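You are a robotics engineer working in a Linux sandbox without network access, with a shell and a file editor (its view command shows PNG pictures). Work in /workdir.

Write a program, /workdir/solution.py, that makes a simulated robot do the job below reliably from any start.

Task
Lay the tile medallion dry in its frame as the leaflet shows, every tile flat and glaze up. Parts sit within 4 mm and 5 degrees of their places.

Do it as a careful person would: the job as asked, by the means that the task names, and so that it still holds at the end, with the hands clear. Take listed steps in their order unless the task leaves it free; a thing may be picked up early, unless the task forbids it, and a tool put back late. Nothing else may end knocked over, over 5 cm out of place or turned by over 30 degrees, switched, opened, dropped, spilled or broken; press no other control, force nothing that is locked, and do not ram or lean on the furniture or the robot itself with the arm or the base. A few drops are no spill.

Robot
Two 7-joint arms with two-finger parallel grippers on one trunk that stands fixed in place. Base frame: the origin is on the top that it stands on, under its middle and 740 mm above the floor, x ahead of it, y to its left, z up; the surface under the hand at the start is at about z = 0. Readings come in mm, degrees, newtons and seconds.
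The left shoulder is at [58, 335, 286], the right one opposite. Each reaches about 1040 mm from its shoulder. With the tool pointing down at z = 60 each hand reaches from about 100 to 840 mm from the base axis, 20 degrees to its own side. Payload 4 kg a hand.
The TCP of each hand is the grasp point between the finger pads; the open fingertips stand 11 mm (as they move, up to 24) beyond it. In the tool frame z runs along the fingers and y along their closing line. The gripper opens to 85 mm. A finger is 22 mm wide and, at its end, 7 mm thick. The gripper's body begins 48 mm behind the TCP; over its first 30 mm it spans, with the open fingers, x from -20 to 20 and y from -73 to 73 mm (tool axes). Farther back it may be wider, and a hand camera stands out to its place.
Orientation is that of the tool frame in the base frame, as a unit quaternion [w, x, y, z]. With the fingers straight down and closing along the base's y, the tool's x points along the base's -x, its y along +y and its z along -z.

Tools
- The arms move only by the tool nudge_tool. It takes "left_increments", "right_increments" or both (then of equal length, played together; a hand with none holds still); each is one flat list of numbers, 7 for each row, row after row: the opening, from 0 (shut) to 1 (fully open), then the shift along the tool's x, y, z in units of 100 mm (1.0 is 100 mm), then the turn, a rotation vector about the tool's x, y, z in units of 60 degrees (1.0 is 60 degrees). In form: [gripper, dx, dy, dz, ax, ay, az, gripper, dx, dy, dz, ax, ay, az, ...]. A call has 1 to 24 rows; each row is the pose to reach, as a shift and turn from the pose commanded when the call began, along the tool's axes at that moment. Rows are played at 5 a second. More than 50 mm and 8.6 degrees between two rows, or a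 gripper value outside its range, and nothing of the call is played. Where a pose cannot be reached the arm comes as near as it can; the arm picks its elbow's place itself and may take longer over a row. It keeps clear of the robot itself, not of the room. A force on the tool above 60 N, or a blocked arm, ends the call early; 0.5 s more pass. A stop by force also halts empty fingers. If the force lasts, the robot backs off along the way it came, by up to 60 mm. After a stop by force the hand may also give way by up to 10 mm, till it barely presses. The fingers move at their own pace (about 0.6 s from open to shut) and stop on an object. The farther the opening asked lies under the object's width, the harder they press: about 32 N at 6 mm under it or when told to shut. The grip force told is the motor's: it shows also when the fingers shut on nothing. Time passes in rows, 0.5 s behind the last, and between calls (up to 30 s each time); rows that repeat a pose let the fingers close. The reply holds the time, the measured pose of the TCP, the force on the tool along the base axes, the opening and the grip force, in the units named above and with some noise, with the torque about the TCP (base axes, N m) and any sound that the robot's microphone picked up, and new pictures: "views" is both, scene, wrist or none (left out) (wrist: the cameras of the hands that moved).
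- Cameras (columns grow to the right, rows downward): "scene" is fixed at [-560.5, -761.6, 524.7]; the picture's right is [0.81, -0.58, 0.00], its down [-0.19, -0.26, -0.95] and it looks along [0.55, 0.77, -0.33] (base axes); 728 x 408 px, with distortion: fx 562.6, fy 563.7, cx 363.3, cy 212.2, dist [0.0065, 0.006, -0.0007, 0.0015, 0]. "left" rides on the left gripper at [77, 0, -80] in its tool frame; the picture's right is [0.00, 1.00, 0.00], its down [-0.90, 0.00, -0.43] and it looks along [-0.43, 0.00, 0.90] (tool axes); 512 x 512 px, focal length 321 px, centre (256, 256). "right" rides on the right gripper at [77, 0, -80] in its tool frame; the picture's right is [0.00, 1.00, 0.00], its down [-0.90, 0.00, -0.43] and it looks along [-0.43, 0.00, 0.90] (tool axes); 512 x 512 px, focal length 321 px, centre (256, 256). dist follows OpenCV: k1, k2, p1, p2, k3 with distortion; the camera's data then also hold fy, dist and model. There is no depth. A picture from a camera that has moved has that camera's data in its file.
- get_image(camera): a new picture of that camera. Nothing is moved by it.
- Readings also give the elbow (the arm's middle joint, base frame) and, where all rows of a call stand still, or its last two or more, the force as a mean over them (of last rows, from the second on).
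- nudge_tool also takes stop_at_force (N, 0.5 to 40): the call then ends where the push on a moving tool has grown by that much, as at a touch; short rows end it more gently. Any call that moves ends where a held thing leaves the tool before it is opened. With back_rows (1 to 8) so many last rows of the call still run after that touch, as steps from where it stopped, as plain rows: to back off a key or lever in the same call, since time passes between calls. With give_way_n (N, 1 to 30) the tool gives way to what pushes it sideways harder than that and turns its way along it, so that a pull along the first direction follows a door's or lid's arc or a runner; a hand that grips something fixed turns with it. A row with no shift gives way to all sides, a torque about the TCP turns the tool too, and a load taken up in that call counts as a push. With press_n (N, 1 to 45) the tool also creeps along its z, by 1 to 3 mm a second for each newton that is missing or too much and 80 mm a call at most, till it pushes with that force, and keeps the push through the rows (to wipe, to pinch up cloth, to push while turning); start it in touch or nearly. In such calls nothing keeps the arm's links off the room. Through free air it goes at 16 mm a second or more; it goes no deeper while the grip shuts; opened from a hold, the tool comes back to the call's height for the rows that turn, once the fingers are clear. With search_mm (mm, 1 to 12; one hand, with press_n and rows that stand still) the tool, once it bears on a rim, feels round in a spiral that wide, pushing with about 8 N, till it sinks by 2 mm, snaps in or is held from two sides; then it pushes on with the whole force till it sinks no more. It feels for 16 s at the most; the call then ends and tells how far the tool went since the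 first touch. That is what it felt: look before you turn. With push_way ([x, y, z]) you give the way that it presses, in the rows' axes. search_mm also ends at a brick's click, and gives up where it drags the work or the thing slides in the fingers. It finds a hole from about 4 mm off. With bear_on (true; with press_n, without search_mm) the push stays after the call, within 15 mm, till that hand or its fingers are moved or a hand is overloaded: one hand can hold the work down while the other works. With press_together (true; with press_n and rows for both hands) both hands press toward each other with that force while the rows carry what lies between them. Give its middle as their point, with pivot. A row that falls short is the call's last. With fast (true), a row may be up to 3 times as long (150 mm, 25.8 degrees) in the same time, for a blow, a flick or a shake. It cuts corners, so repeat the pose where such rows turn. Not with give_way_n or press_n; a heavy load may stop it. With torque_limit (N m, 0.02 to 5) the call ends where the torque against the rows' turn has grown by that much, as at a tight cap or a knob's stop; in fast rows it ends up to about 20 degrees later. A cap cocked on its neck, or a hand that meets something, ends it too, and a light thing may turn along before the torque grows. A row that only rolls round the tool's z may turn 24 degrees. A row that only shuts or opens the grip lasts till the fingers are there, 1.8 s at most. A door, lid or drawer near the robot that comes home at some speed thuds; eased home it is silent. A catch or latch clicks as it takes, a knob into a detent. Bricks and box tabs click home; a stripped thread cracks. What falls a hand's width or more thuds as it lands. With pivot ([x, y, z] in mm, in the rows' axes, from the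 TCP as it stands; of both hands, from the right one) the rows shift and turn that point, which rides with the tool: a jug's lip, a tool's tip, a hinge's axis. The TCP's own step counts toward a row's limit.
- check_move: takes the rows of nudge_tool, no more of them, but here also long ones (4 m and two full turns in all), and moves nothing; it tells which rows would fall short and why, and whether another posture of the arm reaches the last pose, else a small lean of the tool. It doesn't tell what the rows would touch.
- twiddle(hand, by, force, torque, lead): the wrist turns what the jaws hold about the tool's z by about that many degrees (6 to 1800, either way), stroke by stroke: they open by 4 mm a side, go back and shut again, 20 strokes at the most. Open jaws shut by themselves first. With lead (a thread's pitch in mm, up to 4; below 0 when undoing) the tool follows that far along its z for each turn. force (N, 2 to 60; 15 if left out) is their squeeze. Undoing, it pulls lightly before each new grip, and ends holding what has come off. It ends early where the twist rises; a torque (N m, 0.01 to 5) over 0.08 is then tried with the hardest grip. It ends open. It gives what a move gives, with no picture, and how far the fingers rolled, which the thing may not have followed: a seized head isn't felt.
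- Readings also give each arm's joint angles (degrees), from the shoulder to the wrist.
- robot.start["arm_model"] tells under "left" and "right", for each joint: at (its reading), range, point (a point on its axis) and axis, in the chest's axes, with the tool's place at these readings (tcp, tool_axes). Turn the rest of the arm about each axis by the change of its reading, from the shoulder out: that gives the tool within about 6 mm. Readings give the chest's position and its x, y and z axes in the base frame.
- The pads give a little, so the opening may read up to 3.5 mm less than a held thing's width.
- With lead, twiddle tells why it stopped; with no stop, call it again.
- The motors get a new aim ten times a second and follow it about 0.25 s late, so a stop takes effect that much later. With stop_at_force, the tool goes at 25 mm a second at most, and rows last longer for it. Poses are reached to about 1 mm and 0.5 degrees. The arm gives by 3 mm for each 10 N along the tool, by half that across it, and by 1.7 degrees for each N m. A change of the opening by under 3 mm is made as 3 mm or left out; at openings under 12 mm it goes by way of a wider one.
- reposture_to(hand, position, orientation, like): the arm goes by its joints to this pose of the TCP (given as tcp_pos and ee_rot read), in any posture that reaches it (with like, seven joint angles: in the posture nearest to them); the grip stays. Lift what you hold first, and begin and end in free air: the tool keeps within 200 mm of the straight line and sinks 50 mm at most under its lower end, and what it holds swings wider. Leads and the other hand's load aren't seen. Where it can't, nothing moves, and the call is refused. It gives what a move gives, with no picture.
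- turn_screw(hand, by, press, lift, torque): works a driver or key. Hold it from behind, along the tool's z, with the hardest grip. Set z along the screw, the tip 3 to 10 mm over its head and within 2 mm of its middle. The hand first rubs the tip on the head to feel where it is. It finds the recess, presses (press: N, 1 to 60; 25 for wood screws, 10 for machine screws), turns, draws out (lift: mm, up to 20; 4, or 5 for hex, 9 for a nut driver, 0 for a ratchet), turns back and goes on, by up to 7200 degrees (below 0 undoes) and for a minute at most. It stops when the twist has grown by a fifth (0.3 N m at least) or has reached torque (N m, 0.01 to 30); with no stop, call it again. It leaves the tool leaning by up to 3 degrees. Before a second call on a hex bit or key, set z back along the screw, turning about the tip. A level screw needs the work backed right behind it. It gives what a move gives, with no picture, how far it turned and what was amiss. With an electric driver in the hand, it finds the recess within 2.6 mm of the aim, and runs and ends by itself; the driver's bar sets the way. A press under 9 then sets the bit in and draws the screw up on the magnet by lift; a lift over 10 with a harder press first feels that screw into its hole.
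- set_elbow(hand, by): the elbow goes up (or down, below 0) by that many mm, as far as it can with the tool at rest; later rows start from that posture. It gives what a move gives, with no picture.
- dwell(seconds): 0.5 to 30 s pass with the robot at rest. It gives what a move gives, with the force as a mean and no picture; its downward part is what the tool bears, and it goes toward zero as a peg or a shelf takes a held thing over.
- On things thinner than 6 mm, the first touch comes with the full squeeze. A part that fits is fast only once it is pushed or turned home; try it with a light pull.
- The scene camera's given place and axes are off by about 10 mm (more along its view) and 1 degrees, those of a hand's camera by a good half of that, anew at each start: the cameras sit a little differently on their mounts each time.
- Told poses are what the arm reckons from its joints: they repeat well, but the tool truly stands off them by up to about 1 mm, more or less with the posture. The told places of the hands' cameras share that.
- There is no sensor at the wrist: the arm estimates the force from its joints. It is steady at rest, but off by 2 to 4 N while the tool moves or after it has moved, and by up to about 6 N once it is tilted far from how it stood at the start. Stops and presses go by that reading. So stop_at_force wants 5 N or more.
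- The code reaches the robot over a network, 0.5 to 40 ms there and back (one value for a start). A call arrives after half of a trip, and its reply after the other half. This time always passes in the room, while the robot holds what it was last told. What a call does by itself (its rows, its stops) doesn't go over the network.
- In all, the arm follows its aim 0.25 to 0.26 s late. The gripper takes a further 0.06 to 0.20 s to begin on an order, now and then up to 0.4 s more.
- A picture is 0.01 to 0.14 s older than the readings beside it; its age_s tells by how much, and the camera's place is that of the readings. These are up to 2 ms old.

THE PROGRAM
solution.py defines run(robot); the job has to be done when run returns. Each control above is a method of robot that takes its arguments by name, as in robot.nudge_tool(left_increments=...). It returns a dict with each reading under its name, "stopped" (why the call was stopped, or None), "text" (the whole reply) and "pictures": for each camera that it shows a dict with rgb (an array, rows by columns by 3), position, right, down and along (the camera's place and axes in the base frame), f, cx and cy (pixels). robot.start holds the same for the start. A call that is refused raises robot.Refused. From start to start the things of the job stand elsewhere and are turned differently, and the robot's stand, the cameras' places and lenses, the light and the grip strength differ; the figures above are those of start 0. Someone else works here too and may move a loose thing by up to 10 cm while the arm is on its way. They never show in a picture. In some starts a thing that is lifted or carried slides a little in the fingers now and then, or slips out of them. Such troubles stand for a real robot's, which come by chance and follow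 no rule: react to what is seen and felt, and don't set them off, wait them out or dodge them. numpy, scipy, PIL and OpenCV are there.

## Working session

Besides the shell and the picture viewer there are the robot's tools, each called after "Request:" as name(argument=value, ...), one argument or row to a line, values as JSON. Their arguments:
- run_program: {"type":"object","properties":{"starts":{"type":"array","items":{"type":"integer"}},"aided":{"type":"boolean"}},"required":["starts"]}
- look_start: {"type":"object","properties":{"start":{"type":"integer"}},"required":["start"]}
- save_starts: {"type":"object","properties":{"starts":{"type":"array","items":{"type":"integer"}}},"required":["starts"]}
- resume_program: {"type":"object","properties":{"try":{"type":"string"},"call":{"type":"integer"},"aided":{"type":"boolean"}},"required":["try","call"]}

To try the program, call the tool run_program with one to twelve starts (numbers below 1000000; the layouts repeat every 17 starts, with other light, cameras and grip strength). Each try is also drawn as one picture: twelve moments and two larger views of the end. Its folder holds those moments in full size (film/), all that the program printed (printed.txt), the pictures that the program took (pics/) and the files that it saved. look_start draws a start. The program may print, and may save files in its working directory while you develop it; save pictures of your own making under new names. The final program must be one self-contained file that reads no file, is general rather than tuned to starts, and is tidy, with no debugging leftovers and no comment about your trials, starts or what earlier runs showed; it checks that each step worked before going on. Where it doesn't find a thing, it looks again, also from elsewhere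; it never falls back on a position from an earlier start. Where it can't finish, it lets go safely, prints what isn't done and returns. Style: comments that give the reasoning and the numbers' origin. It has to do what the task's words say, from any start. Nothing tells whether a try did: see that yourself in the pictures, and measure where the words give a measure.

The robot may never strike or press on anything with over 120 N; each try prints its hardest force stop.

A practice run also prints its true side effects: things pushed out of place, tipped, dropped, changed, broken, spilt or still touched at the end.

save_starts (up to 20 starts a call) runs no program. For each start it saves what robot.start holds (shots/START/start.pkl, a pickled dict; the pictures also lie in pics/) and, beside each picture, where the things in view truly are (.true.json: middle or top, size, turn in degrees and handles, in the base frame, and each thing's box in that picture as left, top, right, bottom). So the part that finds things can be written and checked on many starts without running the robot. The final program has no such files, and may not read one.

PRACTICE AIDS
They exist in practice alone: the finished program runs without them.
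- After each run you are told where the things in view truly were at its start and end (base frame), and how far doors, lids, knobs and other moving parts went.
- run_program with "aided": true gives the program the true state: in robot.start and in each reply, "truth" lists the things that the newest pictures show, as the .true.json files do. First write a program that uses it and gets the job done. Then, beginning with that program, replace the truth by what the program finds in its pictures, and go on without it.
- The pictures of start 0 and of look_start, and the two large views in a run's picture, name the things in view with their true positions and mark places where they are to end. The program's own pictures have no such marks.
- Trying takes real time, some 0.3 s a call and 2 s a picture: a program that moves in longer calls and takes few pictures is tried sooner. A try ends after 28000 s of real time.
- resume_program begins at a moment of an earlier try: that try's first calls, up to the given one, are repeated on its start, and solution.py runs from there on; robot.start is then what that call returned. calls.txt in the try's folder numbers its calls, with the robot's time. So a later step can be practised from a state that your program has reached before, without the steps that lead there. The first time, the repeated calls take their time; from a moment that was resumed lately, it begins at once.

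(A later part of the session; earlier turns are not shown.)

View /workdir/v/a.png

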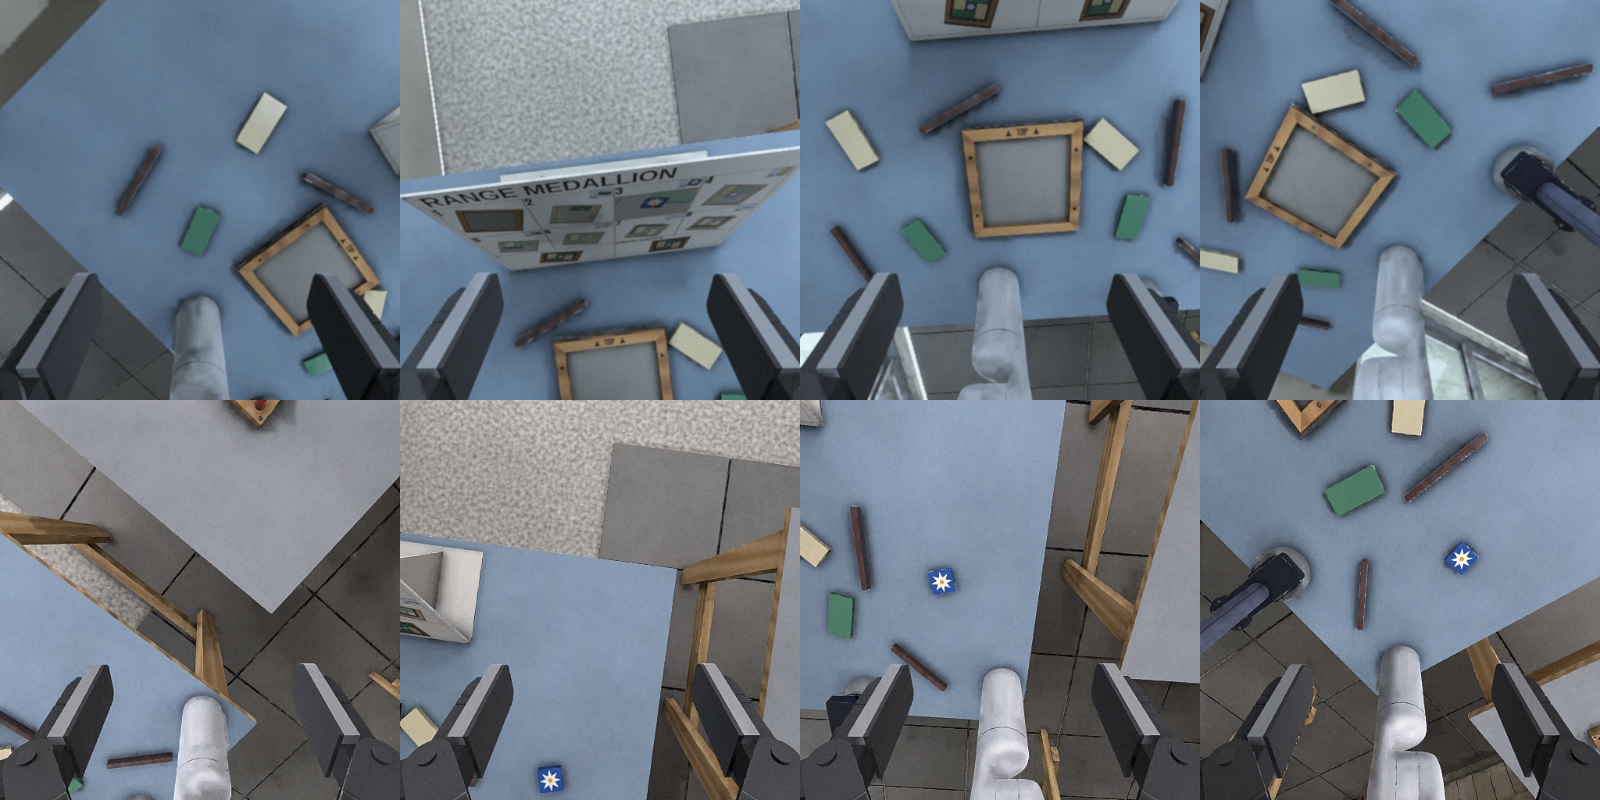

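Request:
run_program(
  starts=[18,19,20,21,22,23,24,25,26,27,28,29],
  aided=true,
)

```text
start 18: the program ran to its end; ended at 47 s after 22 calls; force stops 0; side effects: none; picture: runs/007_start18/film.png
truly, at the start (base frame, mm): blue star tile middle [434.0, -145.0, 5.0], turned 39.0 degrees; green wall tile middle [289.0, 232.0, 5.0], turned 103.0 degrees; brown pencil tile middle [191.0, 480.0, 10.0], turned -175.0 degrees; cream wall tile middle [178.0, -178.0, 5.0], turned 162.0 degrees; brown pencil tile middle [90.0, 159.0, 10.0], turned 100.0 degrees; green wall tile middle [246.0, -277.0, 5.0], turned -4.0 degrees; brown pencil tile middle [264.0, -341.0, 10.0], turned 9.0 degrees; cream wall tile middle [444.0, 333.0, 5.0], turned 38.0 degrees; brown pencil tile middle [397.0, -464.0, 10.0], turned 48.0 degrees; leaflet middle [612.0, 18.0, 133.0], turned -85.0 degrees
truly, at the end (base frame, mm): blue star tile middle [434.0, -145.0, 5.0], turned 39.0 degrees; green wall tile middle [289.0, 232.0, 5.0], turned 103.0 degrees; brown pencil tile middle [191.0, 480.0, 10.0], turned -175.0 degrees; cream wall tile middle [178.0, -178.0, 5.0], turned 162.0 degrees; brown pencil tile middle [90.0, 159.0, 10.0], turned 100.0 degrees; green wall tile middle [246.0, -277.0, 5.0], turned -4.0 degrees; brown pencil tile middle [264.0, -341.0, 10.0], turned 9.0 degrees; cream wall tile middle [444.0, 333.0, 5.0], turned 38.0 degrees; brown pencil tile middle [397.0, -464.0, 10.0], turned 48.0 degrees

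start 19: the program ran to its end; ended at 47 s after 22 calls; force stops 0; side effects: none; picture: runs/007_start19/film.png
truly, at the start (base frame, mm): blue star tile middle [306.0, -1.0, 5.0], turned 78.0 degrees; green wall tile middle [206.0, 387.0, 5.0], turned 135.0 degrees; brown pencil tile middle [449.0, 457.0, 10.0], turned -172.0 degrees; cream wall tile middle [474.0, 123.0, 5.0], turned 107.0 degrees; brown pencil tile middle [197.0, 587.0, 10.0], turned -109.0 degrees; green wall tile middle [114.0, -104.0, 5.0], turned -148.0 degrees; brown pencil tile middle [451.0, -184.0, 10.0], turned 2.0 degrees; cream wall tile middle [455.0, 356.0, 5.0], turned 44.0 degrees; brown pencil tile middle [350.0, -274.0, 10.0], turned 135.0 degrees; leaflet middle [629.0, 210.0, 133.0], turned -91.0 degrees
truly, at the end (base frame, mm): blue star tile middle [306.0, -1.0, 5.0], turned 78.0 degrees; green wall tile middle [206.0, 387.0, 5.0], turned 135.0 degrees; brown pencil tile middle [449.0, 457.0, 10.0], turned -172.0 degrees; cream wall tile middle [474.0, 123.0, 5.0], turned 107.0 degrees; brown pencil tile middle [197.0, 587.0, 10.0], turned -109.0 degrees; green wall tile middle [114.0, -104.0, 5.0], turned -148.0 degrees; brown pencil tile middle [451.0, -184.0, 10.0], turned 2.0 degrees; cream wall tile middle [455.0, 356.0, 5.0], turned 44.0 degrees; brown pencil tile middle [350.0, -274.0, 10.0], turned 135.0 degrees

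start 20: the program ran to its end; ended at 48 s after 22 calls; force stops 0; side effects: none; picture: runs/007_start20/film.png
truly, at the start (base frame, mm): blue star tile middle [499.0, -84.0, 5.0], turned -6.0 degrees; green wall tile middle [229.0, 606.0, 5.0], turned 120.0 degrees; brown pencil tile middle [249.0, 412.0, 10.0], turned 93.0 degrees; cream wall tile middle [152.0, -19.0, 5.0], turned 179.0 degrees; brown pencil tile middle [381.0, 519.0, 10.0], turned 76.0 degrees; green wall tile middle [340.0, -121.0, 5.0], turned -33.0 degrees; brown pencil tile middle [152.0, -125.0, 10.0], turned -164.0 degrees; cream wall tile middle [154.0, 406.0, 5.0], turned 10.0 degrees; brown pencil tile middle [315.0, -286.0, 10.0], turned 14.0 degrees; leaflet middle [596.0, 258.0, 133.0], turned -95.0 degrees
truly, at the end (base frame, mm): blue star tile middle [499.0, -84.0, 5.0], turned -6.0 degrees; green wall tile middle [229.0, 606.0, 5.0], turned 120.0 degrees; brown pencil tile middle [249.0, 412.0, 10.0], turned 93.0 degrees; cream wall tile middle [152.0, -19.0, 5.0], turned 179.0 degrees; brown pencil tile middle [381.0, 519.0, 10.0], turned 76.0 degrees; green wall tile middle [340.0, -121.0, 5.0], turned -33.0 degrees; brown pencil tile middle [152.0, -125.0, 10.0], turned -164.0 degrees; cream wall tile middle [154.0, 406.0, 5.0], turned 10.0 degrees; brown pencil tile middle [315.0, -286.0, 10.0], turned 14.0 degrees

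start 21: the program ran to its end; ended at 46 s after 22 calls; force stops 0; side effects: none; picture: runs/007_start21/film.png
truly, at the start (base frame, mm): blue star tile middle [335.0, -302.0, 5.0], turned 166.0 degrees; green wall tile middle [248.0, 134.0, 5.0], turned -84.0 degrees; brown pencil tile middle [42.0, 214.0, 10.0], turned -37.0 degrees; cream wall tile middle [157.0, -307.0, 5.0], turned -88.0 degrees; brown pencil tile middle [297.0, 346.0, 10.0], turned 174.0 degrees; green wall tile middle [429.0, -307.0, 5.0], turned 107.0 degrees; brown pencil tile middle [333.0, -445.0, 10.0], turned 153.0 degrees; cream wall tile middle [394.0, 133.0, 5.0], turned 8.0 degrees; brown pencil tile middle [269.0, -302.0, 10.0], turned 90.0 degrees; leaflet middle [567.0, -7.0, 133.0], turned -91.0 degrees
truly, at the end (base frame, mm): blue star tile middle [335.0, -302.0, 5.0], turned 166.0 degrees; green wall tile middle [248.0, 134.0, 5.0], turned -84.0 degrees; brown pencil tile middle [42.0, 214.0, 10.0], turned -37.0 degrees; cream wall tile middle [157.0, -307.0, 5.0], turned -88.0 degrees; brown pencil tile middle [297.0, 346.0, 10.0], turned 174.0 degrees; green wall tile middle [429.0, -307.0, 5.0], turned 107.0 degrees; brown pencil tile middle [333.0, -445.0, 10.0], turned 153.0 degrees; cream wall tile middle [394.0, 133.0, 5.0], turned 8.0 degrees; brown pencil tile middle [269.0, -302.0, 10.0], turned 90.0 degrees

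start 22: the program ran to its end; ended at 48 s after 22 calls; force stops 0; side effects: none; picture: runs/007_start22/film.png
truly, at the start (base frame, mm): blue star tile middle [61.0, 77.0, 5.0], turned -173.0 degrees; green wall tile middle [566.0, 252.0, 5.0], turned -15.0 degrees; brown pencil tile middle [712.0, 1.0, 10.0], turned -13.0 degrees; cream wall tile middle [279.0, 76.0, 5.0], turned -142.0 degrees; brown pencil tile middle [751.0, 124.0, 10.0], turned 119.0 degrees; green wall tile middle [318.0, -103.0, 5.0], turned -68.0 degrees; brown pencil tile middle [152.0, 229.0, 10.0], turned 108.0 degrees; cream wall tile middle [728.0, 305.0, 5.0], turned 85.0 degrees; brown pencil tile middle [300.0, -7.0, 10.0], turned 177.0 degrees; leaflet middle [514.0, -291.0, 133.0], turned -178.0 degrees
truly, at the end (base frame, mm): blue star tile middle [61.0, 77.0, 5.0], turned -173.0 degrees; green wall tile middle [566.0, 252.0, 5.0], turned -15.0 degrees; brown pencil tile middle [712.0, 1.0, 10.0], turned -13.0 degrees; cream wall tile middle [279.0, 76.0, 5.0], turned -142.0 degrees; brown pencil tile middle [751.0, 124.0, 10.0], turned 119.0 degrees; green wall tile middle [318.0, -103.0, 5.0], turned -68.0 degrees; brown pencil tile middle [152.0, 229.0, 10.0], turned 108.0 degrees; cream wall tile middle [728.0, 305.0, 5.0], turned 85.0 degrees; brown pencil tile middle [300.0, -7.0, 10.0], turned 177.0 degrees

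start 23: the program ran to its end; ended at 46 s after 22 calls; force stops 0; side effects: none; picture: runs/007_start23/film.png
truly, at the start (base frame, mm): blue star tile middle [492.0, -77.0, 5.0], turned 31.0 degrees; green wall tile middle [256.0, 157.0, 5.0], turned -46.0 degrees; brown pencil tile middle [323.0, 408.0, 10.0], turned 176.0 degrees; cream wall tile middle [227.0, -263.0, 5.0], turned -152.0 degrees; brown pencil tile middle [438.0, 136.0, 10.0], turned -12.0 degrees; green wall tile middle [402.0, -385.0, 5.0], turned -82.0 degrees; brown pencil tile middle [230.0, -376.0, 10.0], turned 2.0 degrees; cream wall tile middle [532.0, 269.0, 5.0], turned -128.0 degrees; brown pencil tile middle [222.0, -439.0, 10.0], turned 179.0 degrees; leaflet middle [653.0, -79.0, 133.0], turned -93.0 degrees
truly, at the end (base frame, mm): blue star tile middle [492.0, -77.0, 5.0], turned 31.0 degrees; green wall tile middle [256.0, 157.0, 5.0], turned -46.0 degrees; brown pencil tile middle [323.0, 408.0, 10.0], turned 176.0 degrees; cream wall tile middle [227.0, -263.0, 5.0], turned -152.0 degrees; brown pencil tile middle [438.0, 136.0, 10.0], turned -12.0 degrees; green wall tile middle [402.0, -385.0, 5.0], turned -82.0 degrees; brown pencil tile middle [230.0, -376.0, 10.0], turned 2.0 degrees; cream wall tile middle [532.0, 269.0, 5.0], turned -128.0 degrees; brown pencil tile middle [222.0, -439.0, 10.0], turned 179.0 degrees

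start 24: the program ran to its end; ended at 48 s after 22 calls; force stops 0; side effects: none; picture: runs/007_start24/film.png
truly, at the start (base frame, mm): blue star tile middle [522.0, -127.0, 5.0], turned 161.0 degrees; green wall tile middle [790.0, -28.0, 5.0], turned 24.0 degrees; brown pencil tile middle [675.0, 97.0, 10.0], turned 104.0 degrees; cream wall tile middle [327.0, 101.0, 5.0], turned -146.0 degrees; brown pencil tile middle [931.0, 159.0, 10.0], turned -75.0 degrees; green wall tile middle [342.0, -35.0, 5.0], turned -102.0 degrees; brown pencil tile middle [197.0, -41.0, 10.0], turned -94.0 degrees; cream wall tile middle [752.0, 158.0, 5.0], turned -97.0 degrees; brown pencil tile middle [62.0, 150.0, 10.0], turned 0.0 degrees; leaflet middle [452.0, -299.0, 133.0], turned 177.0 degrees
truly, at the end (base frame, mm): blue star tile middle [522.0, -127.0, 5.0], turned 161.0 degrees; green wall tile middle [790.0, -28.0, 5.0], turned 24.0 degrees; brown pencil tile middle [675.0, 97.0, 10.0], turned 104.0 degrees; cream wall tile middle [327.0, 101.0, 5.0], turned -146.0 degrees; brown pencil tile middle [931.0, 159.0, 10.0], turned -75.0 degrees; green wall tile middle [342.0, -35.0, 5.0], turned -102.0 degrees; brown pencil tile middle [197.0, -41.0, 10.0], turned -94.0 degrees; cream wall tile middle [752.0, 158.0, 5.0], turned -97.0 degrees; brown pencil tile middle [62.0, 150.0, 10.0], turned 0.0 degrees; leaflet middle [452.0, -299.0, 133.0], turned 177.0 degrees

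start 25: the program ran to its end; ended at 46 s after 22 calls; force stops 0; side effects: none; picture: runs/007_start25/film.png
truly, at the start (base frame, mm): blue star tile middle [206.0, -198.0, 5.0], turned -137.0 degrees; green wall tile middle [291.0, 469.0, 5.0], turned -136.0 degrees; brown pencil tile middle [268.0, 267.0, 10.0], turned 137.0 degrees; cream wall tile middle [72.0, -141.0, 5.0], turned -94.0 degrees; brown pencil tile middle [293.0, 366.0, 10.0], turned -12.0 degrees; green wall tile middle [437.0, -51.0, 5.0], turned -102.0 degrees; brown pencil tile middle [335.0, -377.0, 10.0], turned -178.0 degrees; cream wall tile middle [68.0, 117.0, 5.0], turned -146.0 degrees; brown pencil tile middle [426.0, -256.0, 10.0], turned 4.0 degrees; leaflet middle [612.0, 75.0, 133.0], turned -89.0 degrees
truly, at the end (base frame, mm): blue star tile middle [206.0, -198.0, 5.0], turned -137.0 degrees; green wall tile middle [291.0, 469.0, 5.0], turned -136.0 degrees; brown pencil tile middle [268.0, 267.0, 10.0], turned 137.0 degrees; cream wall tile middle [72.0, -141.0, 5.0], turned -94.0 degrees; brown pencil tile middle [293.0, 366.0, 10.0], turned -12.0 degrees; green wall tile middle [437.0, -51.0, 5.0], turned -102.0 degrees; brown pencil tile middle [335.0, -377.0, 10.0], turned -178.0 degrees; cream wall tile middle [68.0, 117.0, 5.0], turned -146.0 degrees; brown pencil tile middle [426.0, -256.0, 10.0], turned 4.0 degrees

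start 26: the program ran to its end; ended at 47 s after 22 calls; force stops 0; side effects: none; picture: runs/007_start26/film.png
truly, at the start (base frame, mm): blue star tile middle [306.0, 62.0, 5.0], turned 97.0 degrees; green wall tile middle [214.0, 432.0, 5.0], turned -111.0 degrees; brown pencil tile middle [426.0, 510.0, 10.0], turned 65.0 degrees; cream wall tile middle [490.0, 259.0, 5.0], turned 91.0 degrees; brown pencil tile middle [152.0, 544.0, 10.0], turned -9.0 degrees; green wall tile middle [341.0, -69.0, 5.0], turned 91.0 degrees; brown pencil tile middle [313.0, -181.0, 10.0], turned -25.0 degrees; cream wall tile middle [235.0, 710.0, 5.0], turned 14.0 degrees; brown pencil tile middle [153.0, 53.0, 10.0], turned 99.0 degrees; leaflet middle [647.0, 251.0, 133.0], turned -89.0 degrees
truly, at the end (base frame, mm): blue star tile middle [306.0, 62.0, 5.0], turned 97.0 degrees; green wall tile middle [214.0, 432.0, 5.0], turned -111.0 degrees; brown pencil tile middle [426.0, 510.0, 10.0], turned 65.0 degrees; cream wall tile middle [490.0, 259.0, 5.0], turned 91.0 degrees; brown pencil tile middle [152.0, 544.0, 10.0], turned -9.0 degrees; green wall tile middle [341.0, -69.0, 5.0], turned 91.0 degrees; brown pencil tile middle [313.0, -181.0, 10.0], turned -25.0 degrees; cream wall tile middle [235.0, 710.0, 5.0], turned 14.0 degrees; brown pencil tile middle [153.0, 53.0, 10.0], turned 99.0 degrees

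start 27: the program ran to its end; ended at 47 s after 22 calls; force stops 0; side effects: none; picture: runs/007_start27/film.png
truly, at the start (base frame, mm): blue star tile middle [419.0, 108.0, 5.0], turned 100.0 degrees; green wall tile middle [201.0, 307.0, 5.0], turned -5.0 degrees; brown pencil tile middle [381.0, 401.0, 10.0], turned -135.0 degrees; cream wall tile middle [361.0, -82.0, 5.0], turned -88.0 degrees; brown pencil tile middle [276.0, 529.0, 10.0], turned 5.0 degrees; green wall tile middle [275.0, -163.0, 5.0], turned 108.0 degrees; brown pencil tile middle [375.0, -396.0, 10.0], turned -24.0 degrees; cream wall tile middle [199.0, 426.0, 5.0], turned -2.0 degrees; brown pencil tile middle [-4.0, -200.0, 10.0], turned 81.0 degrees; leaflet middle [578.0, 115.0, 133.0], turned -94.0 degrees
truly, at the end (base frame, mm): blue star tile middle [419.0, 108.0, 5.0], turned 100.0 degrees; green wall tile middle [201.0, 307.0, 5.0], turned -5.0 degrees; brown pencil tile middle [381.0, 401.0, 10.0], turned -135.0 degrees; cream wall tile middle [361.0, -82.0, 5.0], turned -88.0 degrees; brown pencil tile middle [276.0, 529.0, 10.0], turned 5.0 degrees; green wall tile middle [275.0, -163.0, 5.0], turned 108.0 degrees; brown pencil tile middle [375.0, -396.0, 10.0], turned -24.0 degrees; cream wall tile middle [199.0, 426.0, 5.0], turned -2.0 degrees; brown pencil tile middle [-4.0, -200.0, 10.0], turned 81.0 degrees

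start 28: the program ran to its end; ended at 47 s after 22 calls; force stops 0; side effects: none; picture: runs/007_start28/film.png
truly, at the start (base frame, mm): blue star tile middle [135.0, 92.0, 5.0], turned 66.0 degrees; green wall tile middle [475.0, 370.0, 5.0], turned -151.0 degrees; brown pencil tile middle [283.0, 423.0, 10.0], turned 87.0 degrees; cream wall tile middle [331.0, -329.0, 5.0], turned 32.0 degrees; brown pencil tile middle [225.0, 606.0, 10.0], turned -1.0 degrees; green wall tile middle [342.0, -58.0, 5.0], turned -136.0 degrees; brown pencil tile middle [115.0, -126.0, 10.0], turned -42.0 degrees; cream wall tile middle [199.0, 358.0, 5.0], turned -20.0 degrees; brown pencil tile middle [371.0, -164.0, 10.0], turned 4.0 degrees; leaflet middle [613.0, 72.0, 133.0], turned -89.0 degrees
truly, at the end (base frame, mm): blue star tile middle [135.0, 92.0, 5.0], turned 66.0 degrees; green wall tile middle [475.0, 370.0, 5.0], turned -151.0 degrees; brown pencil tile middle [283.0, 423.0, 10.0], turned 87.0 degrees; cream wall tile middle [331.0, -329.0, 5.0], turned 32.0 degrees; brown pencil tile middle [225.0, 606.0, 10.0], turned -1.0 degrees; green wall tile middle [342.0, -58.0, 5.0], turned -136.0 degrees; brown pencil tile middle [115.0, -126.0, 10.0], turned -42.0 degrees; cream wall tile middle [199.0, 358.0, 5.0], turned -20.0 degrees; brown pencil tile middle [371.0, -164.0, 10.0], turned 4.0 degrees

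start 29: the program ran to its end; ended at 49 s after 22 calls; force stops 0; side effects: none; picture: runs/007_start29/film.png
truly, at the start (base frame, mm): blue star tile middle [399.0, -14.0, 5.0], turned -96.0 degrees; green wall tile middle [790.0, 258.0, 5.0], turned 95.0 degrees; brown pencil tile middle [533.0, -80.0, 10.0], turned -33.0 degrees; cream wall tile middle [366.0, 210.0, 5.0], turned 134.0 degrees; brown pencil tile middle [779.0, 34.0, 10.0], turned 35.0 degrees; green wall tile middle [173.0, 286.0, 5.0], turned 60.0 degrees; brown pencil tile middle [293.0, 50.0, 10.0], turned -48.0 degrees; cream wall tile middle [942.0, 188.0, 5.0], turned -141.0 degrees; brown pencil tile middle [164.0, 52.0, 10.0], turned -67.0 degrees; leaflet middle [594.0, -250.0, 133.0], turned -178.0 degrees
truly, at the end (base frame, mm): blue star tile middle [399.0, -14.0, 5.0], turned -96.0 degrees; green wall tile middle [790.0, 258.0, 5.0], turned 95.0 degrees; brown pencil tile middle [533.0, -80.0, 10.0], turned -33.0 degrees; cream wall tile middle [366.0, 210.0, 5.0], turned 134.0 degrees; brown pencil tile middle [779.0, 34.0, 10.0], turned 35.0 degrees; green wall tile middle [173.0, 286.0, 5.0], turned 60.0 degrees; brown pencil tile middle [293.0, 50.0, 10.0], turned -48.0 degrees; cream wall tile middle [942.0, 188.0, 5.0], turned -141.0 degrees; brown pencil tile middle [164.0, 52.0, 10.0], turned -67.0 degrees
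```

```bash
cd /workdir; ls runs; grep -h refused runs/*/out.txt | cut -c1-250
```

```text
002_start0
003_start0
004_start0
005_start0
006_start17
007_start18
007_start19
007_start20
007_start21
007_start22
007_start23
007_start24
007_start25
007_start26
007_start27
007_start28
007_start29
```

```bash
cd /workdir; cat > col.py <<'E'
import pickle,numpy as np,cv2,glob,json
from base_lib import *
S={}; TB=[]; crops={}
for f in sorted(glob.glob('runs/00[67]_*/log.pkl')):
    st=int(f.split('start')[1].split('/')[0])
    T=json.load(open(f'shots/{st%17}/pics/000_scene.true.json'))['things']
    for tag,h,last,r in pickle.load(open(f,'rb')):
        p=r['pictures'][h]; im=p['rgb']; M=np.array([p['right'],p['down'],p['along']]).T
        lg=np.log(cv2.GaussianBlur(im,(0,0),.8).astype(np.float32)+4); ch=np.dstack([lg[...,0]-lg[...,1],lg[...,2]-lg[...,1],lg[...,1]])
        m=(ch[...,1]-ch[...,0]>.25)&(ch[...,1]>0.05)&(lg[...,1]>4)
        tb=np.median(ch[m],axis=0); TB.append(np.r_[tb,m.mean(),ch[m].std(0)])
        for t in T:
            if t['name']=='leaflet': continue
            c=np.array(t['centre']); c[2]*=2; q=(c-p['position'])@M; uv=q[:2]/q[2]*321+255.5
            if not(25<uv[0]<487 and 25<uv[1]<290): continue
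            x,y=np.round(uv).astype(int); k=t['name'][:5]
            crops.setdefault(k,[]).append(im[y-24:y+24,x-24:x+24])
            if k in('green','cream'): S.setdefault(k,[]).append(np.median(ch[y-3:y+4,x-3:x+4].reshape(-1,3),axis=0)-tb)
np.set_printoptions(suppress=True,precision=2,linewidth=150)
print(np.percentile(TB,[0,5,50,95,100],axis=0))
for k in S: print(k,'\n',np.percentile(S[k],[0,2,10,50,90,98,100],axis=0))
rows=[]
for k in crops:
    c=crops[k]; c.sort(key=lambda a:-np.percentile(a[18:30,18:30,0],50)/np.median(a[...,2])); c=c[:40]+c[40::max(1,(len(c)-40)//20)]; c=(c+[c[0]*0]*60)[:60]
    rows+= [np.hstack(c[i:i+20]) for i in(0,20,40)]
cv2.imwrite('v/a.png',cv2.resize(np.vstack(rows),None,fx=1.6,fy=1.6)[...,::-1])
E
python3 col.py
```

```text
[[-0.21  0.12  4.44  0.    0.01  0.01  0.06]
 [-0.21  0.13  4.71  0.07  0.01  0.01  0.09]
 [-0.15  0.14  4.9   0.37  0.02  0.02  0.15]
 [-0.12  0.19  5.07  0.55  0.04  0.05  0.22]
 [-0.12  0.23  5.14  0.65  0.09  0.12  0.25]]
cream 
 [[ 0.18 -0.32  0.24]
 [ 0.18 -0.32  0.24]
 [ 0.19 -0.32  0.27]
 [ 0.19 -0.3   0.35]
 [ 0.2  -0.29  0.43]
 [ 0.2  -0.25  0.49]
 [ 0.21 -0.21  0.53]]
green 
 [[-0.37 -0.35 -0.2 ]
 [-0.35 -0.35 -0.18]
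 [-0.34 -0.35 -0.12]
 [-0.31 -0.33 -0.06]
 [-0.22 -0.29  0.07]
 [-0.06 -0.2   0.18]
 [-0.03 -0.2   0.26]]
```

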